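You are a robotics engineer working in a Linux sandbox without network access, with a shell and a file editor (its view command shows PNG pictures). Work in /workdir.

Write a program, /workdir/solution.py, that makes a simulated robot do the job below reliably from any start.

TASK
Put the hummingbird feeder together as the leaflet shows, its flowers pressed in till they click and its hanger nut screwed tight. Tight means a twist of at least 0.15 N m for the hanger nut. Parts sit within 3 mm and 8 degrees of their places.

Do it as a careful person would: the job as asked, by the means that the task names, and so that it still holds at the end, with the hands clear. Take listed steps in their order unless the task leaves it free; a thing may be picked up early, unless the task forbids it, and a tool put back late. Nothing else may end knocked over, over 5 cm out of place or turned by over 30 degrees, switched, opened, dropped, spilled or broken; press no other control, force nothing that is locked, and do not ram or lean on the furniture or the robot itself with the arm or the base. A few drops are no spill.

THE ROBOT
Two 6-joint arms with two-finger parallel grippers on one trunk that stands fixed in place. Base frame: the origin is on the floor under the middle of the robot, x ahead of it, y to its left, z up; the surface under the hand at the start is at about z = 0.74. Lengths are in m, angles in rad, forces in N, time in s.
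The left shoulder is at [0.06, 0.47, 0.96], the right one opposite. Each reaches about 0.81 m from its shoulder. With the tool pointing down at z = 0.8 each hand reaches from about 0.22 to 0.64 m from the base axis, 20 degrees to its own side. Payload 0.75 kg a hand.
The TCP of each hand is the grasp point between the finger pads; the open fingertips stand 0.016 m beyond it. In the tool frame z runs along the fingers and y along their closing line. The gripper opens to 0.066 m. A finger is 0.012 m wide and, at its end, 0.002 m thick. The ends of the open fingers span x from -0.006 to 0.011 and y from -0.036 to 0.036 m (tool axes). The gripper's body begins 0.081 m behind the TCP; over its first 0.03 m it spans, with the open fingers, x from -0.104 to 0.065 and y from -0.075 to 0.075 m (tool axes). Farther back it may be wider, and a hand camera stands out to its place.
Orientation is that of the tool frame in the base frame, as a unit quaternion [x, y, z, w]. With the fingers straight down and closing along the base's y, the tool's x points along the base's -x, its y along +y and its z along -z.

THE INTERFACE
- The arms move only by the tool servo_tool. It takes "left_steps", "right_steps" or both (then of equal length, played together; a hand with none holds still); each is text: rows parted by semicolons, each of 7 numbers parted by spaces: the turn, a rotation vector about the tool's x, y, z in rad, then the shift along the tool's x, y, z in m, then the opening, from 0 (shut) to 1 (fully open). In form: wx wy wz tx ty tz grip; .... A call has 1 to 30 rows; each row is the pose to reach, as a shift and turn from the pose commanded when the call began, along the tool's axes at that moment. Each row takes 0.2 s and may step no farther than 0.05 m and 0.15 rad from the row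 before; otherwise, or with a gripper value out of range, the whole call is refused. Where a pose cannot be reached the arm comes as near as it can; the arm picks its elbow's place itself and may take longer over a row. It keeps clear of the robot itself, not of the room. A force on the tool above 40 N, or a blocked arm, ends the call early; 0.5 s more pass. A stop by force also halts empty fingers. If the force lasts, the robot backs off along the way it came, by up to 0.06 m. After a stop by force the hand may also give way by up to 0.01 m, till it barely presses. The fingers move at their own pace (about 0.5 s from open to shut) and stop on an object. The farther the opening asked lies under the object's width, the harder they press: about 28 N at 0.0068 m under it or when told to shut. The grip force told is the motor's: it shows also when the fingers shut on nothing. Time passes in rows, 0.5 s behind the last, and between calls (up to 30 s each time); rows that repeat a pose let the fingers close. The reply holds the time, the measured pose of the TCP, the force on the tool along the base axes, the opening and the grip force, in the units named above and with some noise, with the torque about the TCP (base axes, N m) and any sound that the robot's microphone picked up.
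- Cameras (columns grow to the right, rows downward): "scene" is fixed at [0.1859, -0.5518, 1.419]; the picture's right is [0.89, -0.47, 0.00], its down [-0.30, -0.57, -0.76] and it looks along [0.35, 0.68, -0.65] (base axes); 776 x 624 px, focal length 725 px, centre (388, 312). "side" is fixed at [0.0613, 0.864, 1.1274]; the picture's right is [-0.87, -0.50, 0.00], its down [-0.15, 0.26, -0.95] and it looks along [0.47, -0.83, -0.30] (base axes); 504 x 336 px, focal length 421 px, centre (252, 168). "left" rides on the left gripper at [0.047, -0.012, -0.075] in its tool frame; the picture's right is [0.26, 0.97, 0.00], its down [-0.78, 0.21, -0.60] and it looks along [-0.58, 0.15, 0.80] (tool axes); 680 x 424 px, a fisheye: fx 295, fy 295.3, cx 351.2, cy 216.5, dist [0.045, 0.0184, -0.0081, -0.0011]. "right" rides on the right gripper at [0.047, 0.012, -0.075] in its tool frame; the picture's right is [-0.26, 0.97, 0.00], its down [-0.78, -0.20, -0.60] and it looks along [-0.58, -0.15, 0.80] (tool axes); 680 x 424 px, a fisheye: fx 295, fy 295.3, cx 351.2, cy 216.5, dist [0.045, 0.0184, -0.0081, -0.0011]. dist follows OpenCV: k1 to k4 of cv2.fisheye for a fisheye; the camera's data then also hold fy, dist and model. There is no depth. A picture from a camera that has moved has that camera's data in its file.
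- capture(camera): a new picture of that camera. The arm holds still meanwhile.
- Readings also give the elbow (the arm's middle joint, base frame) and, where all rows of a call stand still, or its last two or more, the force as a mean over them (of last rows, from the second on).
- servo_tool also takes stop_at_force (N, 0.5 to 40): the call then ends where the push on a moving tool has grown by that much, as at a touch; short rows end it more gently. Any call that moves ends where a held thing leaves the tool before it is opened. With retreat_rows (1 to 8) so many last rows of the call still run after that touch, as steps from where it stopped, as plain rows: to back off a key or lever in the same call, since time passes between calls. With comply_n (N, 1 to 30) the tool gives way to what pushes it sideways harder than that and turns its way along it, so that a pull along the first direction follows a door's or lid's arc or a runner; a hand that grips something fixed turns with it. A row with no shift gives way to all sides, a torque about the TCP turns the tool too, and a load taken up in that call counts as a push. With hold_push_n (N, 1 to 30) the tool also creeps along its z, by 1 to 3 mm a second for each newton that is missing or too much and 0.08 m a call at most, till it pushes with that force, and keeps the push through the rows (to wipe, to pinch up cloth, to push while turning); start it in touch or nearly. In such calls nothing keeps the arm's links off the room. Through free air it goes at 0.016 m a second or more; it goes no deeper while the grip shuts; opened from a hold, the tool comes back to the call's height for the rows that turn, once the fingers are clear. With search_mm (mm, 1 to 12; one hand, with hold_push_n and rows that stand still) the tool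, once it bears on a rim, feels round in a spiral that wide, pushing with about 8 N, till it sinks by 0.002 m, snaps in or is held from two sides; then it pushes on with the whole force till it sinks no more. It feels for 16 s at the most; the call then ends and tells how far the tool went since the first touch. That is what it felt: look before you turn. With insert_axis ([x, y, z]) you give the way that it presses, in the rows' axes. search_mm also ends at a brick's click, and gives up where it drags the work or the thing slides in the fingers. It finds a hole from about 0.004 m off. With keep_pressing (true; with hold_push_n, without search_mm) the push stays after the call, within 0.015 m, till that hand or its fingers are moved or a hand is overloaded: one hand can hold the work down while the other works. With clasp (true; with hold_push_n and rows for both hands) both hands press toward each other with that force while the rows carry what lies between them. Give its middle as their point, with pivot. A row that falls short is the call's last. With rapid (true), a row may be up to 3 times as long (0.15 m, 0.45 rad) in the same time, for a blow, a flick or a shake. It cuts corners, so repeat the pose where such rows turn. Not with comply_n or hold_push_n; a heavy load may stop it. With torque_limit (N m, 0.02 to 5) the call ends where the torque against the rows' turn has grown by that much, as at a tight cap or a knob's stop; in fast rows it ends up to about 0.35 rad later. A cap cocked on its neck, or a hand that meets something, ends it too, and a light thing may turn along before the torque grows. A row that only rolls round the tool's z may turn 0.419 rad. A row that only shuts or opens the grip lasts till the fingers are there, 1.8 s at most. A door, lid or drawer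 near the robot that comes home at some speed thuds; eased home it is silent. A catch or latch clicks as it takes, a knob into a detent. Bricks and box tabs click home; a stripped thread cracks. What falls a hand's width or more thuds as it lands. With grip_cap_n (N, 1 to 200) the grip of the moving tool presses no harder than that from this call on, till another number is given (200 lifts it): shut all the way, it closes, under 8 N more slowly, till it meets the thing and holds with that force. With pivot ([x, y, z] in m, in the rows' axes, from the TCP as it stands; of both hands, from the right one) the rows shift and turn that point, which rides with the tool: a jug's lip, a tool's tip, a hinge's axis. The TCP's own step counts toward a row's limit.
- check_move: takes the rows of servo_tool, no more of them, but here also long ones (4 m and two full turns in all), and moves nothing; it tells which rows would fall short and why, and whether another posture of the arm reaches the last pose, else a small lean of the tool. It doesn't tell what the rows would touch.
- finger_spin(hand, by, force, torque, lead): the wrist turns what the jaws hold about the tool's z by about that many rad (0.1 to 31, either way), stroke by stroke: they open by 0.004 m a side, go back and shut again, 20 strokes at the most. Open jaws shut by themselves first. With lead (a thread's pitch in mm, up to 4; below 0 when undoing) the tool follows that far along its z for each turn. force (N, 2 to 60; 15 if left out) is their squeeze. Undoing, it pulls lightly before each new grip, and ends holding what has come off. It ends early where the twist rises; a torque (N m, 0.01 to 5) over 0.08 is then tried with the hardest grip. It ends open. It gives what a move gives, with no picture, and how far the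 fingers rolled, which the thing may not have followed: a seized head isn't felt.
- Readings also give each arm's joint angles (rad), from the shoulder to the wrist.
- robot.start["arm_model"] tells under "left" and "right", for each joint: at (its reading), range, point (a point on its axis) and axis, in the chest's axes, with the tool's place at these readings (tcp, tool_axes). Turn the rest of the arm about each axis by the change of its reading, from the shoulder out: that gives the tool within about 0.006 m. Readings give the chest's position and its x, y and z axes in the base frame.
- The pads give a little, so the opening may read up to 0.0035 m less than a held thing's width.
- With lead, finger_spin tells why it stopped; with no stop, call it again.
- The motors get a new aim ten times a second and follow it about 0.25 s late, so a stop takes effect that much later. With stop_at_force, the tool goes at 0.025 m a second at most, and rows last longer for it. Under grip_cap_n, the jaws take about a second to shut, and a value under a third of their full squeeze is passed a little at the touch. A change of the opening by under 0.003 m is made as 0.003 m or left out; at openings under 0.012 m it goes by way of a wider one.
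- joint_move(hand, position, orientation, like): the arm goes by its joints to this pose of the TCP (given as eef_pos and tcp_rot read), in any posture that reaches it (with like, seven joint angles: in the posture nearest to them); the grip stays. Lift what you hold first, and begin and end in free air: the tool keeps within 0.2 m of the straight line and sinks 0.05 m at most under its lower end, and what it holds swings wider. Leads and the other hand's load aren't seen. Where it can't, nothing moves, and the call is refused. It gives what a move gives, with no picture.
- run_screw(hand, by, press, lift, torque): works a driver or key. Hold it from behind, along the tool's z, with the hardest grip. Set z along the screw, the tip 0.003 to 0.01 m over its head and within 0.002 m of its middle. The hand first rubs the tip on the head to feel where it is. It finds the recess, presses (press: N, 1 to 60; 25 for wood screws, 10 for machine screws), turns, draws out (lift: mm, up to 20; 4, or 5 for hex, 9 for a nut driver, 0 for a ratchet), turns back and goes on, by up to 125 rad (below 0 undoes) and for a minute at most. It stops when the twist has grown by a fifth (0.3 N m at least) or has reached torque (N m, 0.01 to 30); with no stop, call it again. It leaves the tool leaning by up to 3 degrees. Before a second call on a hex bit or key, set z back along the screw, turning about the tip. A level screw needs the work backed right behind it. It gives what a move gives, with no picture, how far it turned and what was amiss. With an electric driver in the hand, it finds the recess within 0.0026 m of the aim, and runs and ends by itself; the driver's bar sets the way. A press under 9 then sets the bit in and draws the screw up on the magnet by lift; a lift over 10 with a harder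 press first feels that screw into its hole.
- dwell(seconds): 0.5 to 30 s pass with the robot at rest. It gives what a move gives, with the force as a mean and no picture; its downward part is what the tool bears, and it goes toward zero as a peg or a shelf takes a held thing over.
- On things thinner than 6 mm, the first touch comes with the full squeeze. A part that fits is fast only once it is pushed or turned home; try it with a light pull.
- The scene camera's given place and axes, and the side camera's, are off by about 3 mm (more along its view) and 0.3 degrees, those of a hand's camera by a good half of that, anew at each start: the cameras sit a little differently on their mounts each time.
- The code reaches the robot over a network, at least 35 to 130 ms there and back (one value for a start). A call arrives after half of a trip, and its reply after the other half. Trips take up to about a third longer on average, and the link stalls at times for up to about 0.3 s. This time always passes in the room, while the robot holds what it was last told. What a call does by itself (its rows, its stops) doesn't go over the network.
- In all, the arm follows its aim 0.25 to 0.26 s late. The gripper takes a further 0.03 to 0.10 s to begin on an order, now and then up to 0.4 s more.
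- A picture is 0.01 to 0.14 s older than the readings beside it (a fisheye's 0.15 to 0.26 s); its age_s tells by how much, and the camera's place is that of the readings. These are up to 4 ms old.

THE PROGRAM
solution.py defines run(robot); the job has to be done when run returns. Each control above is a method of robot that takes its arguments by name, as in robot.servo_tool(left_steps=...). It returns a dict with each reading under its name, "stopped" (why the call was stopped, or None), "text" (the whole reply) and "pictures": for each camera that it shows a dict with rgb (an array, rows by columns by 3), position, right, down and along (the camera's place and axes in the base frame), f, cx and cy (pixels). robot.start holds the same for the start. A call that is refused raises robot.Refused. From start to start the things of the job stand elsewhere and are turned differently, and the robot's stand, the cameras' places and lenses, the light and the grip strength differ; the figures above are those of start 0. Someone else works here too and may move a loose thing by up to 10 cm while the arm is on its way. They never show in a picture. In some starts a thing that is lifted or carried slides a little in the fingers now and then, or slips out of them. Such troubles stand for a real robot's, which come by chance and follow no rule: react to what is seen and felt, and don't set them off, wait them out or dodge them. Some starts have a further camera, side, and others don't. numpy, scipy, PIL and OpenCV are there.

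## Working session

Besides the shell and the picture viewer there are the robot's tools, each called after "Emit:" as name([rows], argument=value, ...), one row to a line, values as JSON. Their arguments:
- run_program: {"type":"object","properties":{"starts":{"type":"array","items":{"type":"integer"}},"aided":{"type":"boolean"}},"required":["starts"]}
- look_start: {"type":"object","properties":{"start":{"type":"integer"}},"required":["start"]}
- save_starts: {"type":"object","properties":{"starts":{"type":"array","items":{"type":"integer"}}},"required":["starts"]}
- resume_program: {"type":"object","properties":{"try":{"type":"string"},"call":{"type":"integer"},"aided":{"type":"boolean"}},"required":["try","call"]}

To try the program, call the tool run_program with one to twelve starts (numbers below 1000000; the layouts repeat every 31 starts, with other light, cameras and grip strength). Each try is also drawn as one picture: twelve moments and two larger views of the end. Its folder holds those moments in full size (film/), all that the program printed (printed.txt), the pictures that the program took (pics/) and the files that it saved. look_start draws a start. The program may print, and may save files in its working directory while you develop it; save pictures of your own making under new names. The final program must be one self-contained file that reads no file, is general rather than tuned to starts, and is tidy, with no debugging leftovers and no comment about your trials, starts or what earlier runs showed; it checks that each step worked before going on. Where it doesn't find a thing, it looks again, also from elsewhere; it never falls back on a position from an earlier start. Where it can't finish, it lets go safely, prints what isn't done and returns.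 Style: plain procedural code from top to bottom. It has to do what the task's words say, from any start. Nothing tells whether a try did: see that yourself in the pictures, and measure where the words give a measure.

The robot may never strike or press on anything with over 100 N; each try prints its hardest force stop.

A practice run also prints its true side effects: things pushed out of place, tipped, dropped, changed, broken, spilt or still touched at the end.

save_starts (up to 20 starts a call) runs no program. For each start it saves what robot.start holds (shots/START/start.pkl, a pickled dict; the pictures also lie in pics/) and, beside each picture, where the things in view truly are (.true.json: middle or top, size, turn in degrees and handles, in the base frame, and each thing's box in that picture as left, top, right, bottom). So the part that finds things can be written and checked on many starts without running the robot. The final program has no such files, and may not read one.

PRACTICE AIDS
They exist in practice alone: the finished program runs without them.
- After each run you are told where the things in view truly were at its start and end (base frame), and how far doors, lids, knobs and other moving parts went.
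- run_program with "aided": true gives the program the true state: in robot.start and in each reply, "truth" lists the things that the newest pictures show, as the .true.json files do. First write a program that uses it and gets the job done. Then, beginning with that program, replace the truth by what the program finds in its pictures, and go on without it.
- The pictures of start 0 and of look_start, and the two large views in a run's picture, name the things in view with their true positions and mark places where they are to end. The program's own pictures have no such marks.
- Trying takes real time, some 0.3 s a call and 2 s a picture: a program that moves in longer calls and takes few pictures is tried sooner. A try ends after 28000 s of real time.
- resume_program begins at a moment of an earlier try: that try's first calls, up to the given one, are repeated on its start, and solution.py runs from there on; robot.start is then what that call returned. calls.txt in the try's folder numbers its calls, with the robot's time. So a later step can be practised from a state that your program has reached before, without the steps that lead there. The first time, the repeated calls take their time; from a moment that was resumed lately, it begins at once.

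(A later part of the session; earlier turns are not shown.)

Emit:
run_program(starts=[176,120,130])

```text
start 176: the program ran to its end; ended at 1372 s after 1145 calls; force stops 0; side effects: none; picture: runs/065_start176/film.png
truly, at the start (base frame, m): feeder dish middle [0.479, 0.095, 0.789], turned -101.0 degrees; feeder cover middle [0.402, 0.327, 0.755], turned -83.0 degrees; ant moat cup middle [0.605, -0.048, 0.754], turned -101.0 degrees; flower port middle [0.467, -0.097, 0.761], turned -83.0 degrees; flower port middle [0.473, -0.144, 0.761], turned -83.0 degrees; flower port middle [0.479, -0.19, 0.761], turned -83.0 degrees; flower port middle [0.485, -0.237, 0.761], turned -83.0 degrees; flower port middle [0.491, -0.284, 0.761], turned -83.0 degrees; hanger nut middle [0.573, -0.23, 0.766], turned -56.0 degrees; flower holder middle [0.479, -0.19, 0.749], turned -83.0 degrees
truly, at the end (base frame, m): feeder dish middle [0.5, 0.021, 0.789], turned -121.0 degrees; feeder cover middle [0.499, 0.021, 0.782], turned -142.0 degrees; ant moat cup middle [0.499, 0.021, 0.811], turned -144.0 degrees; flower port middle [0.464, -0.123, 0.761], turned -99.0 degrees; flower port middle [0.488, -0.181, 0.768], turned 170.0 degrees; flower port middle [0.474, -0.216, 0.761], turned -83.0 degrees; flower port middle [0.536, -0.262, 0.752], turned 133.0 degrees; flower port middle [0.565, -0.295, 0.752], turned -147.0 degrees; hanger nut middle [0.5, 0.021, 0.858], turned -64.0 degrees; flower holder middle [0.474, -0.217, 0.749], turned -84.0 degrees
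#14  reach dish tilt 5 FAILED sc 0.03
F#131 grasp cup True d0.692 tilt 58/57 w46.0 F[-3.8 -3.5  3.7] joints [ 0.7  1.   0.   1.2 -2.9  0.1  2.9]
F put far cup [637.6 -54.7 775.8] joints [ 0.6  1.   0.   1.1 -3.1 -0.   3.1]
F#206 grasp cup False d0.749 tilt 48/48 w65.9 F[-10.6  -7.4   2.1] joints [ 0.6  1.   0.   1.  -3.1 -0.3  3.1]
F#251 grasp cup True d0.748 tilt 48/49 w46.0 F[5.8 5.  0.4] joints [ 0.6  1.2  0.   0.7 -3.1 -0.4  3.1]
F#289 aside joints [ 0.4  0.3  0.   2.4 -1.7  0.7  2.6]
F#303 grasp cup True d0.401 tilt 3/2 w46.8 F[-7.7 -0.9  3.6] joints [ 0.1  0.5  0.   1.9 -0.   0.7  0.4]
F cup on
F#344 grasp nut True d0.573 tilt 58/54 w25.7 F[0.9 1.  0.6] joints [ 0.5  0.8  0.   1.9  0.  -0.4 -0.1]
F put far nut [641.6 -68.5 770.9] joints [ 0.6  1.   0.   1.1  2.6 -0.1 -2.6]
F#419 grasp nut True d0.755 tilt 50/50 w25.0 F[ 4.6  2.6 -0.2] joints [ 0.6  1.2  0.   0.7  3.1 -0.4 -3.1]
F#430 aside joints [ 0.4  0.3  0.   2.4  1.2 -0.6 -0.6]
F#446 grasp nut True d0.400 tilt 0/3 w25.7 F[-2.2  0.7  4.1] joints [ 0.1  0.5  0.   1.9  3.1 -0.7 -2.7]
F nut on
F unfinished the nut is not tight

start 120: the program ran to its end; ended at 992 s after 703 calls; force stops 0; side effects: none; picture: runs/065_start120/film.png
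truly, at the start (base frame, m): feeder dish middle [0.519, 0.103, 0.789], turned -61.0 degrees; feeder cover middle [0.501, 0.379, 0.755], turned -124.0 degrees; ant moat cup middle [0.606, -0.079, 0.754], turned -96.0 degrees; flower port middle [0.419, -0.079, 0.761], turned -123.0 degrees; flower port middle [0.394, -0.119, 0.761], turned -123.0 degrees; flower port middle [0.368, -0.158, 0.761], turned -123.0 degrees; flower port middle [0.343, -0.198, 0.761], turned -123.0 degrees; flower port middle [0.317, -0.237, 0.761], turned -123.0 degrees; hanger nut middle [0.49, -0.186, 0.766], turned -77.0 degrees; flower holder middle [0.368, -0.158, 0.749], turned -123.0 degrees
truly, at the end (base frame, m): feeder dish middle [0.301, 0.033, 0.789], turned 135.0 degrees; feeder cover middle [0.301, 0.033, 0.782], turned 41.0 degrees; ant moat cup middle [0.301, 0.033, 0.811], turned 107.0 degrees; flower port middle [0.419, -0.079, 0.761], turned -123.0 degrees; flower port middle [0.394, -0.119, 0.761], turned -123.0 degrees; flower port middle [0.368, -0.158, 0.761], turned -123.0 degrees; flower port middle [0.343, -0.198, 0.761], turned -123.0 degrees; flower port middle [0.317, -0.237, 0.761], turned -123.0 degrees; hanger nut middle [0.301, 0.033, 0.852], turned 57.0 degrees; flower holder middle [0.368, -0.158, 0.749], turned -123.0 degrees
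F#105 grasp cup True d0.675 tilt 58/57 w46.0 F[-4.  -4.6  3.4] joints [ 0.7  1.   0.   1.3 -3.   0.2  3. ]
F put far cup [ 745.5 -322.3  762.3] joints [ 0.3  1.   0.   1.2 -1.7  0.2  1.6]
F#165 grasp cup True d0.743 tilt 45/45 w46.2 F[-6.6 -0.6  2. ] joints [ 0.2  1.2  0.   0.6 -0.1  0.5  0. ]
F#176 aside joints [ 0.4  0.3  0.   2.3 -1.4  0.7  2.3]
F#190 grasp cup True d0.391 tilt 5/5 w46.9 F[-5.7 -1.2  2.2] joints [ 0.1  0.5  0.   2.  -0.2  0.6  0.7]
F cup on
F#262 grasp nut False d0.519 tilt 58/41 w60.4 F[-2.2 -1.3  2.4] joints [ 0.6  0.4  0.   2.1 -0.8  0.   0.8]
F put far nut [ 498.7 -180.5  740.4] joints [ 0.6  0.4  0.   2.1 -0.8  0.   0.8]
F#278 grasp nut True d0.520 tilt 8/7 w25.0 F[-1.4 -0.6  0.4] joints [ 0.6  0.8  0.   1.4  0.   0.9 -0.7]
F nut on
F tight
F#535 cycle h27.5 w3.5>8.4 g22 turn 0.84 stop False off [ 2.4 -0.3  2.2] sc 0.80
F#552 cycle h27.5 w3.4>3.4 g23 turn 0.23 stop True off [ 0.1 -0.5  1.9] sc 0.86
F#570 cycle h27.5 w3.4>3.4 g22 turn 0.25 stop True off [-0.  -0.4  2.6] sc 0.87
F#588 cycle h27.5 w3.3>3.3 g22 turn 0.31 stop True off [ 1.1 -0.1  3. ] sc 0.79
F#610 cycle h31.5 w3.4>3.4 g22 turn 0.32 stop True off [-1.2  0.2  3.1] sc 0.80
F#630 cycle h31.5 w3.5>3.4 g22 turn 0.33 stop True off [0.3 0.7 3. ] sc 0.76
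F#648 cycle h31.5 w3.4>3.4 g22 turn 0.13 stop True off [-0.6 -2.2  2.8] sc 0.77
F#667 cycle h31.5 w0.1>0.1 g22 turn 0.05 stop True off [ 4.7 -2.8  6.2] sc 0.81
F#684 cycle h31.5 w0.1>0.2 g22 turn 0.41 stop True off [ 3.7 -5.3  6.1] sc 0.80
F#701 cycle h31.5 w0.5>0.4 g16 turn 0.02 stop True off [4.2 4.8 5.9] sc 0.75

start 130: the program ran to its end; ended at 166 s after 112 calls; force stops 0; side effects: hb hanger is still touched; picture: runs/065_start130/film.png
truly, at the start (base frame, m): feeder dish middle [0.521, 0.058, 0.789], turned -74.0 degrees; feeder cover middle [0.499, 0.366, 0.755], turned -69.0 degrees; ant moat cup middle [0.58, -0.104, 0.754], turned -103.0 degrees; flower port middle [0.45, -0.099, 0.761], turned -77.0 degrees; flower port middle [0.46, -0.145, 0.761], turned -77.0 degrees; flower port middle [0.47, -0.191, 0.761], turned -77.0 degrees; flower port middle [0.48, -0.237, 0.761], turned -77.0 degrees; flower port middle [0.491, -0.283, 0.761], turned -77.0 degrees; hanger nut middle [0.57, -0.176, 0.766], turned -62.0 degrees; flower holder middle [0.47, -0.191, 0.749], turned -77.0 degrees
truly, at the end (base frame, m): feeder dish middle [0.318, 0.003, 0.789], turned -56.0 degrees; feeder cover middle [0.318, 0.004, 0.782], turned -112.0 degrees; ant moat cup middle [0.58, -0.104, 0.754], turned -103.0 degrees; flower port middle [0.45, -0.099, 0.761], turned -77.0 degrees; flower port middle [0.46, -0.145, 0.761], turned -77.0 degrees; flower port middle [0.47, -0.191, 0.761], turned -77.0 degrees; flower port middle [0.48, -0.237, 0.761], turned -77.0 degrees; flower port middle [0.491, -0.283, 0.761], turned -77.0 degrees; hanger nut middle [0.575, -0.172, 0.768], turned -62.0 degrees; flower holder middle [0.47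, -0.191, 0.749], turned -77.0 degrees; feeder leaflet middle [0.816, 0.011, 0.873], turned -84.0 degrees
#112  reach cup tilt 58 FAILED sc 0.95
F#112 grasp cup False d0.640 tilt 58/59 w65.9 F[-2.8 -2.5  4.8] joints [ 0.6  0.9  0.   1.5 -3.   0.2  3. ]
Traceback (most recent call last):
  File "solution.py", line 1756, in run
    p = _Proxy(robot); _run(p)
                       ~~~~^^^
  File "solution.py", line 1629, in run
    put_far(hands, world, kind, np.array([0.69, -0.01 - 0.02 * (kind == 'nut'), TABLE] if known else [0.79, -0.31, TABLE]))
    ~~~~~~~^^^^^^^^^^^^^^^^^^^^^^^^^^^^^^^^^^^^^^^^^^^^^^^^^^^^^^^^^^^^^^^^^^^^^^^^^^^^^^^^^^^^^^^^^^^^^^^^^^^^^^^^^^^^^^^^
  File "solution.py", line 1572, in put_far
    print('F put far', kind, held_pose(hand)[1] * 1e3, 'joints', read(hand, 'joint angles'))
                             ~~~~~~~~~^^^^^^
  File "solution.py", line 1017, in held_pose
    return compose(tool(hand), hand["held"])
                               ~~~~^^^^^^^^
KeyError: 'held'
```

```bash
cd /workdir; grep -v "^   \[" runs/065_start176/dev.txt | cut -c1-150 | awk 'NR<=32' ; echo ...; grep -v "^   \[" runs/065_start176/dev.txt | cut -c1-130 | sed -n '/F nut on/,$p' | head -30; echo; echo 120; grep -v "^   \[" runs/065_start120/dev.txt | cut -c1-120 | sed -n '/F nut on/,/F tight/p' | grep roll
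```

```text
#8 locate holder right [ 479.2 -190.6  740.2] sc 0.89 true none lift 0.0 tilt [0. 0.]
== state survey at call 8
#12 locate dish left [481.4 100.1 740. ] sc 0.94 true none lift 2.4 tilt [-1.8 -2.5]
#14  reach dish tilt 5 FAILED sc 0.03
#19 locate dish left [412.3 112.7 740. ] sc 0.94 true none lift 2.2 tilt [-1.8 -2.5]
#27  reach dish tilt 0 [ 3.2 -0.7  9.6] sc 0.86
#30  refit dish w4.7 True d[-0.5 -0.1 -0.4] rot[ 0.1 -0.2  0. ] sc 0.49 / cover 
#45 locate dish right [317.6  -2.4 740. ] sc 0.92 true none lift 0.9 tilt [0.8 0.2]
#53 locate cover left [403.7 331.1 740. ] sc 0.89 true none lift 3.7 tilt [-1.6 -2.5]
#61  reach cover tilt 0 [3.1 0.1 9.5] sc 0.80
#64  refit cover w30.0 True d[-2.2  0.2 -1.6] rot[ 0.2 -0.7 -0.1] sc 0.73 / cover 0.73
#70  refit cover w30.0 True d[-2.2  0.3 -1.6] rot[ 0.2 -0.7 -0.2] sc 0.70 / cover 0.70
#70  hover est [ -1.1   2.  106.9] tilt 1.3
#88  lowered cover True end [-3.2 -0.6  0.7]
== state fit_cover at call 92
#95 locate cover left [321.4   5.2 767. ] sc 0.91 true none lift 3.9 tilt [-2.  -2.4]
#98 locate cover right [315.5   0.4 767. ] sc 0.79 true none lift 2.1 tilt [0.9 0.4]
#100 locate cup right [604.1 -42.5 740. ] sc 0.94 true none lift 3.7 tilt [1.3 0.6]
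#102 locate cup right [604.1 -43.1 740. ] sc 0.96 true none lift 3.8 tilt [1.3 0.5]
#130  reach cup tilt 58 [ 7.2 -0.2 12.4] sc 0.68
F#131 grasp cup True d0.692 tilt 58/57 w46.0 F[-3.8 -3.5  3.7] joints [ 0.7  1.   0.   1.2 -2.9  0.1  2.9]
F put far cup [637.6 -54.7 775.8] joints [ 0.6  1.   0.   1.1 -3.1 -0.   3.1]
#163 locate cup right [664.  -26.6 740. ] sc 0.94 true none lift 5.8 tilt [ 1.8 -0.4]
#204  reach cup tilt 48 [-2.7 14.6 82.4] sc 0.96
F#206 grasp cup False d0.749 tilt 48/48 w65.9 F[-10.6  -7.4   2.1] joints [ 0.6  1.   0.   1.  -3.1 -0.3  3.1]
#209 locate cup right [664.1 -27.9 740. ] sc 0.94 true none lift 2.4 tilt [ 2.  -0.3]
#250  reach cup tilt 48 [ 5.1  0.9 22.1] sc 0.91
F#251 grasp cup True d0.748 tilt 48/49 w46.0 F[5.8 5.  0.4] joints [ 0.6  1.2  0.   0.7 -3.1 -0.4  3.1]
F#289 aside joints [ 0.4  0.3  0.   2.4 -1.7  0.7  2.6]
#293 locate cup right [ 459.7 -443.8  740. ] sc 0.93 true none lift 2.9 tilt [0.9 0.3]
#302  reach cup tilt 3 [2.6 0.6 8.3] sc 0.79
F#303 grasp cup True d0.401 tilt 3/2 w46.8 F[-7.7 -0.9  3.6] joints [ 0.1  0.5  0.   1.9 -0.   0.7  0.4]
...
F nut on
#612  nut [307.6 -12.1 828. ] yaw 150/0 sc 0.79 true none rel nan dish nan
#634   roll 3.11 j7 0.06 z862.9 Fz 3.3 Tz 0.10 w0.0 g25
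#639  nut None sc 0.12 true none rel nan dish nan
#648  nut [332.  -20.5 827.3] yaw 143/0 sc 0.78 true none rel nan dish nan
#670   roll 2.99 j7 -0.06 z872.8 Fz 3.1 Tz 0.06 w0.0 g26
#675  nut None sc 0.18 true none rel nan dish nan
#684  nut [349.  -25.6 826.8] yaw 141/0 sc 0.80 true none rel nan dish nan
#706   roll 2.95 j7 -0.09 z868.8 Fz 3.2 Tz 0.02 w0.0 g22
#711  nut None sc 0.32 true none rel nan dish nan
#720  nut [363.7 -30.3 826.8] yaw 137/0 sc 0.82 true none rel nan dish nan
#742   roll 2.89 j7 -0.16 z844.2 Fz 3.9 Tz 0.11 w0.0 g26
#747  nut None sc 0.14 true none rel nan dish nan
#756  nut [389.4 -22.6 827.9] yaw 129/0 sc 0.78 true none rel nan dish nan
#778   roll 2.75 j7 -0.30 z851.4 Fz 1.4 Tz 0.05 w0.0 g22
#783  nut None sc 0.18 true none rel nan dish nan
#792  nut [407.5 -15.8 826.4] yaw 119/0 sc 0.71 true none rel nan dish nan
#814   roll 2.57 j7 -0.48 z848.5 Fz 3.5 Tz 0.08 w0.0 g26
#819  nut None sc 0.25 true none rel nan dish nan
#828  nut [425.4  -8.3 826.3] yaw 106/0 sc 0.76 true none rel nan dish nan
#850   roll 2.35 j7 -0.70 z852.1 Fz 2.3 Tz 0.05 w0.0 g22
#855  nut None sc 0.25 true none rel nan dish nan
#864  nut [437.1  -4.5 827.9] yaw 97/0 sc 0.79 true none rel nan dish nan
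#886   roll 2.18 j7 -0.87 z851.9 Fz 2.6 Tz 0.10 w0.0 g26
#891  nut None sc 0.22 true none rel nan dish nan
#900  nut [452.7   1.5 826.8] yaw 98/0 sc 0.79 true none rel nan dish nan
#922   roll 2.21 j7 -0.84 z850.6 Fz 2.4 Tz 0.06 w0.0 g24
#927  nut None sc 0.29 true none rel nan dish nan
#935  nut [462.3   3.6 824.4] yaw 98/0 sc 0.81 true none rel nan dish nan
#957   roll 2.21 j7 -0.84 z847.5 Fz 3.2 Tz 0.09 w0.0 g26

120
#320   roll 0.66 j7 -1.58 z873.6 Fz 12.4 Tz 0.10 w3.3 g22
#335   roll 3.15 j7 -1.58 z873.1 Fz 12.6 Tz 0.14 w3.3 g22
#351   roll 3.14 j7 -1.58 z872.3 Fz 6.3 Tz 0.18 w3.3 g22
#367   roll 3.15 j7 -1.58 z872.1 Fz 13.8 Tz 0.15 w3.3 g22
#382   roll 3.15 j7 -1.58 z871.5 Fz 14.6 Tz 0.14 w3.3 g22
#396   roll 3.15 j7 -1.59 z870.8 Fz 12.7 Tz 0.11 w3.3 g22
#411   roll 3.14 j7 -1.58 z870.5 Fz 13.0 Tz 0.13 w3.2 g22
#427   roll 3.15 j7 -1.58 z870.4 Fz 15.4 Tz 0.12 w3.2 g22
#447   roll 3.15 j7 -1.57 z869.5 Fz 15.5 Tz 0.16 w3.3 g22
#463   roll 3.16 j7 -1.58 z868.7 Fz 10.5 Tz 0.15 w3.3 g22
#478   roll 3.15 j7 -1.58 z868.5 Fz 13.7 Tz 0.15 w3.3 g22
#493   roll 3.16 j7 -1.58 z867.9 Fz 22.8 Tz 0.20 w3.4 g22
#508   roll 3.14 j7 -1.26 z867.6 Fz -0.6 Tz -0.13 w3.3 g22
#510   roll 0.85 j7 -1.38 z867.9 Fz 3.9 Tz -0.02 w3.8 g22
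```

View /workdir/runs/065_start176/film.png

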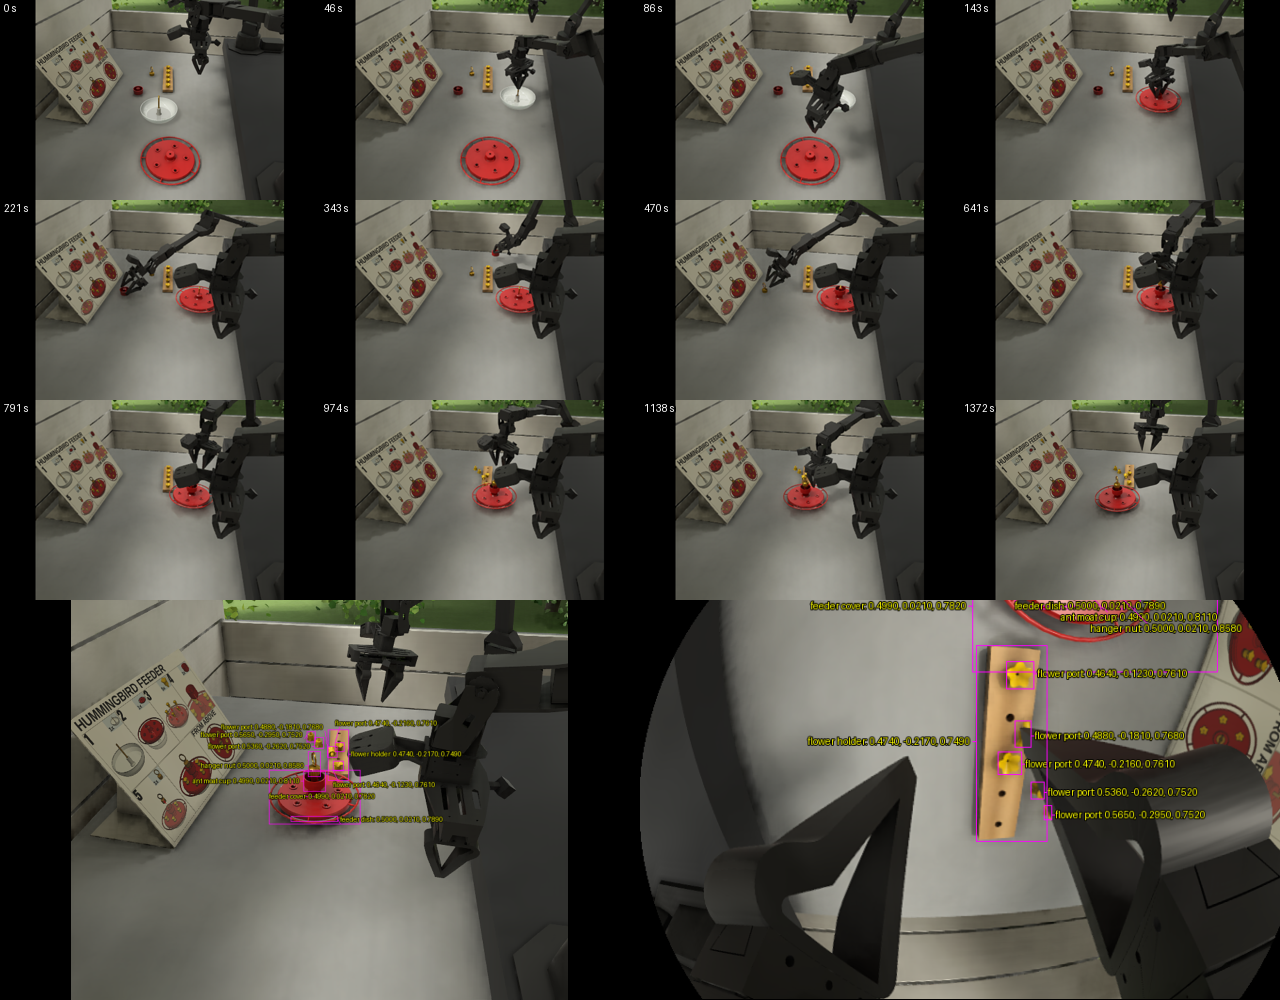

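```bash
cd /workdir; wc -l src/*.py; cat src/b_motion.py
```

```text
  531 src/a_vision.py
  222 src/b_motion.py
  805 src/c_job.py
  126 src/z_dev.py
 1684 total


# ---------------------------------------------------------------- the hands

def make_hand(robot, name):
    """All that is known of a hand. Its read pose is corrected by a tilt and a lift that pictures tell."""
    hand = {"robot": robot, "name": name, "side": 1 if name == "left" else -1, "opening": OPEN,
            "tilt": np.zeros(3), "lift": 0.0, "slack": np.zeros(3), "stretched": False, "clicked": False}
    hand["shoulder"] = robot.start["chest position"] + SHOULDER * [1, hand["side"], 1]
    note(hand, robot.start)
    hand["given mount"] = hand["mount"] = compose(invert(hand["pose"]), camera_pose(robot.start["pictures"][name]))
    return hand


def read(hand, key):
    return np.array(hand["reading"][hand["name"] + "_" + key], float)


def note(hand, reading):
    hand["reading"] = reading
    hand["pose"] = Rotation.from_quat(read(hand, "tcp_rot")).as_matrix(), read(hand, "eef_pos")
    return reading


def arm_plane(hand):
    return turn(UP * bearing(read(hand, "elbow") - hand["shoulder"]))


def tool(hand):
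    return turn(arm_plane(hand) @ hand["tilt"]) @ hand["pose"][0], hand["pose"][1] + UP * hand["lift"]


def tool_at(point, yaw, tilt, own_point=PINCH):
    """The tool's pose with its own point at that point, the fingers leaning toward the yaw by the tilt."""
    axes = turn(UP * yaw) @ turn([0, -tilt, 0]) @ np.diag([-1.0, 1.0, -1.0])
    return axes, np.asarray(point) - axes @ own_point


def yaw_of(pose):
    """The yaw of a tool's pose, as tool_at takes it."""
    return bearing(-pose[0][:, 0])


def shifted(pose, by):
    return pose[0], pose[1] + by


def wrist(hand, pose):
    return pose[1] - 0.2 * pose[0][:, 2] - hand["shoulder"]


def arm_angles(hand, pose):
    """The turn of the shoulder, its dip and the bend of the elbow."""
    w = wrist(hand, pose)
    half = np.arccos(min(np.linalg.norm(w) / SPAN, 0.999))
    return np.array([bearing(w), -np.arcsin(unit(w)[2]) - half, 2 * half])


def strain(hand, pose):
    """How awkward a pose is: over 1 the arm is stretched, the wrist straight or the gripper close to the trunk."""
    span, angles = np.linalg.norm(wrist(hand, pose)), arm_angles(hand, pose)
    forearm = heading(angles[0]) * np.cos(angles[1] + angles[2]) - UP * np.sin(angles[1] + angles[2])
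    back = place(pose, [[x, y, -0.1] for x in (0.08, -0.104) for y in (0.075, -0.075)])[:, 0].min()
    excess = [(span - 0.55) / 0.04, (0.75 - lean(pose[0][:, 2], forearm)) / 0.45, (0.16 - back) / 0.02]
    return (np.maximum(0.0, excess) ** 2).sum()


def is_in_reach(hand, pose):
    return np.linalg.norm(wrist(hand, pose)) < SPAN - 0.003


def outward(hand, point):
    return bearing(np.asarray(point) - hand["shoulder"])


def view_pose(hand, point, distance=0.17):
    """An easy pose in which the fingers point at the point from that distance."""
    options = [(strain(hand, pose) + (tilt - 0.15) ** 2 + 0.3 * yaw ** 2, pose)
               for tilt in np.arange(-24, 40, 3) * DEG for yaw in np.array([0, 20, 40]) * DEG * hand["side"]
               for pose in [tool_at(point, outward(hand, point) + yaw, tilt, UP * distance / np.cos(tilt))]]
    return min(options, key=lambda option: option[0])[1]


def play(hand, rows, **options):
    """Run the rows. A joint that has moved is left at that edge of its friction's dead band."""
    before = arm_angles(hand, hand["pose"])
    text = "; ".join(" ".join(f"{value:.5f}" for value in (*row, hand["opening"] / OPEN)) for row in rows)
    reply = note(hand, hand["robot"].servo_tool(**{hand["name"] + "_steps": text}, **options))
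    after = arm_angles(hand, hand["pose"])
    hand["slack"] = np.where(abs(after - before) > 0.003, DEAD_BAND * np.sign(after - before), hand["slack"])
    hand["stretched"] = min(before[2], after[2]) < 0.8
    hand["clicked"] |= "snap" in reply["text"] or "click" in reply["text"]
    return reply


def take_up(hand, wanted):
    """The extra joint turns that cross the friction's dead band, and the row that makes them."""
    extra = np.where(abs(wanted) > 0.0015, DEAD_BAND * np.sign(wanted) - hand["slack"], 0.0)
    axes, position = hand["pose"]
    across = arm_plane(hand)[:, 1]
    joints = (UP, hand["shoulder"]), (across, hand["shoulder"]), (across, read(hand, "elbow"))
    twists = [np.concatenate([axis @ axes, np.cross(axis, position - point) @ axes]) for axis, point in joints]
    return extra, extra @ twists


def move(hand, pose, step=0.03, rest=0):
    """Go straight to the pose. The rows count from where the tool is read, which takes up the arm's sag."""
    while True:
        start, now = hand["pose"], tool(hand)
        way = np.concatenate([turn_vector(now[0].T @ pose[0]), (pose[1] - now[1]) @ start[0]])
        count = int(max(np.linalg.norm(way[:3]) / 0.11, np.linalg.norm(way[3:]) / step)) + 1
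        rows = [way * min(k / count, 1) for k in range(1, min(count + rest, 30) + 1)]
        wanted = arm_angles(hand, compose(start, (turn(rows[-1][:3]), rows[-1][3:]))) - arm_angles(hand, start)
        extra, row = take_up(hand, wanted)
        hand["slack"] = np.clip(hand["slack"] + wanted + extra, -DEAD_BAND, DEAD_BAND)
        reply = play(hand, np.array(rows) + row)
        if count <= 30 or reply["stopped"]:
            return not reply["stopped"]


def descend(hand, pose, point, sideways=0.001):
    """Lower a point of the tool to its place in that pose, in steps that each also put it right sideways.

    The steps all go down, so that the shoulder's friction keeps its side. After an overshoot they begin anew.
    A touch ends them. Tells whether the point has about got there.
    """
    for step in range(18):
        error = place(pose, point) - place(tool(hand), point)
        height, off = -error[2], flat_distance(error, 0.0) / sideways
        if step and read(hand, "contact_force")[2] > BEARING:
            ease(hand)
            return height < 0.005
        if step < 9 and height < (-0.001 if off > 2 else -0.002):
            height = 0.012
        elif height < (0.001 if off < 1 else -0.001):
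            break
        else:
            height = min(height - 0.0007, height * (0.3 if off < 1 else 0.5), 0.012)
        if not move(hand, shifted(pose, UP * height), 0.01, 1):
            return False
    return True


def set_grip(hand, width):
    hand["opening"] = width
    play(hand, [STILL] * 3)
    return float(read(hand, "gripper_width"))


def travel(hand, pose, height):
    """Go to the pose by way of that height."""
    start = tool(hand)
    stops = [shifted(p, UP * (height - p[1][2])) for p in (start, pose) if p[1][2] < height - 0.01]
    return all(move(hand, stop, 0.025) for stop in stops + [pose])


# ---------------------------------------------------------------- looking

def look(hand):
    """Take a picture once the hand has come to rest, which takes longer when the arm is or was nearly straight."""
    time.sleep(2.0 if hand["stretched"] else 0.5)
    hand["view"] = view = make_view(hand["robot"].capture(camera=hand["name"])["pictures"][hand["name"]])
    hand["pose"] = compose((view["axes"], view["eye"]), invert(hand["given mount"]))
    return aim_view(hand, view)


def aim_view(hand, view):
    pose = tool(hand)
    view["axes"], view["eye"] = compose(pose, hand["mount"])
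    view["pivot"] = pose[1]
    return view


def calibrate_mount(hand, view):
    """Find how the camera sits on the hand from the edges of the open fingers."""
    own = dict(view, axes=hand["mount"][0], eye=hand["mount"][1], hidden=np.zeros_like(view["hidden"]))
    slack = (0.003, 0.003, 0.0015, 0.002)
    result = fit(own, "fingers", level_pose(np.zeros(3)), slack, (16, 12, 8, 5, 3, 2, 2), own["eye"])
    if result["score"] > 0.4:
        hand["mount"] = compose(invert(result["pose"]), hand["mount"])
    aim_view(hand, view)


def levelled(result):
    return result["guess"][0] @ turn(UP * result["change"][2]), result["guess"][1] + result["change"][3:]


def correct(hand, view, result):
    """A part that stands level at a known height tells how the hand is off. Gives the part's pose."""
    hand["tilt"] = hand["tilt"] - arm_plane(hand).T @ (result["change"][:3] * [1, 1, 0])
    hand["lift"] = np.clip(hand["lift"] - result["change"][5], -0.008, 0.008)
    aim_view(hand, view)
    return shifted(levelled(result), -UP * result["change"][5])


def sight(hand, kind, expected, view=None, within=0.14, avoid=(), least=None):
    """Where the hand's camera sees a part at rest that is expected at about that pose; None if it doesn't."""
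    view, least = view or look(hand), least or LEAST[kind]
    if kind == "free flower":
        result = fit(without_perch(view), kind, expected, (0.001, 0.1, 0.015, 0.015), (24, 18, 12, 8, 5, 3, 2, 2))
        return result["pose"] if result["score"] > least else None
    tells_tilt = kind not in ("flower", "holder")
    doubt = (0.04 if tells_tilt else 0.001, 0.004)
    slack, windows = (doubt[0], 0.3, 0.03, doubt[1]), search_windows(view, kind, expected[1])
    result = fit(view, kind, expected, slack, windows, view["pivot"])
    if result["score"] < 0.65 or not is_sane(result, kind, doubt):
        others = [fit_any_yaw(view, kind, expected, slack, windows, view["pivot"]),
                  find(view, kind, expected[1][2], doubt, expected[1], within, avoid)]
        result = max((other for other in others if other and is_sane(other, kind, doubt) and other["score"] > least),
                     key=lambda other: other["score"], default=None)
    if not result:
        return None
    return correct(hand, view, result) if tells_tilt else levelled(result)


def creep_axis(hand, inward):
    return [round(float(v), 4) for v in hand["pose"][0].T @ unit(-UP - inward * arm_plane(hand)[:, 0])]


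def press(hand, force, rows=8, inward=0.45, row=STILL):
    """Creep down till the tool pushes with that force. The soft arm pushes straight down if it aims a little inward."""
    return play(hand, [row] * rows, hold_push_n=force, insert_axis=creep_axis(hand, inward))
```

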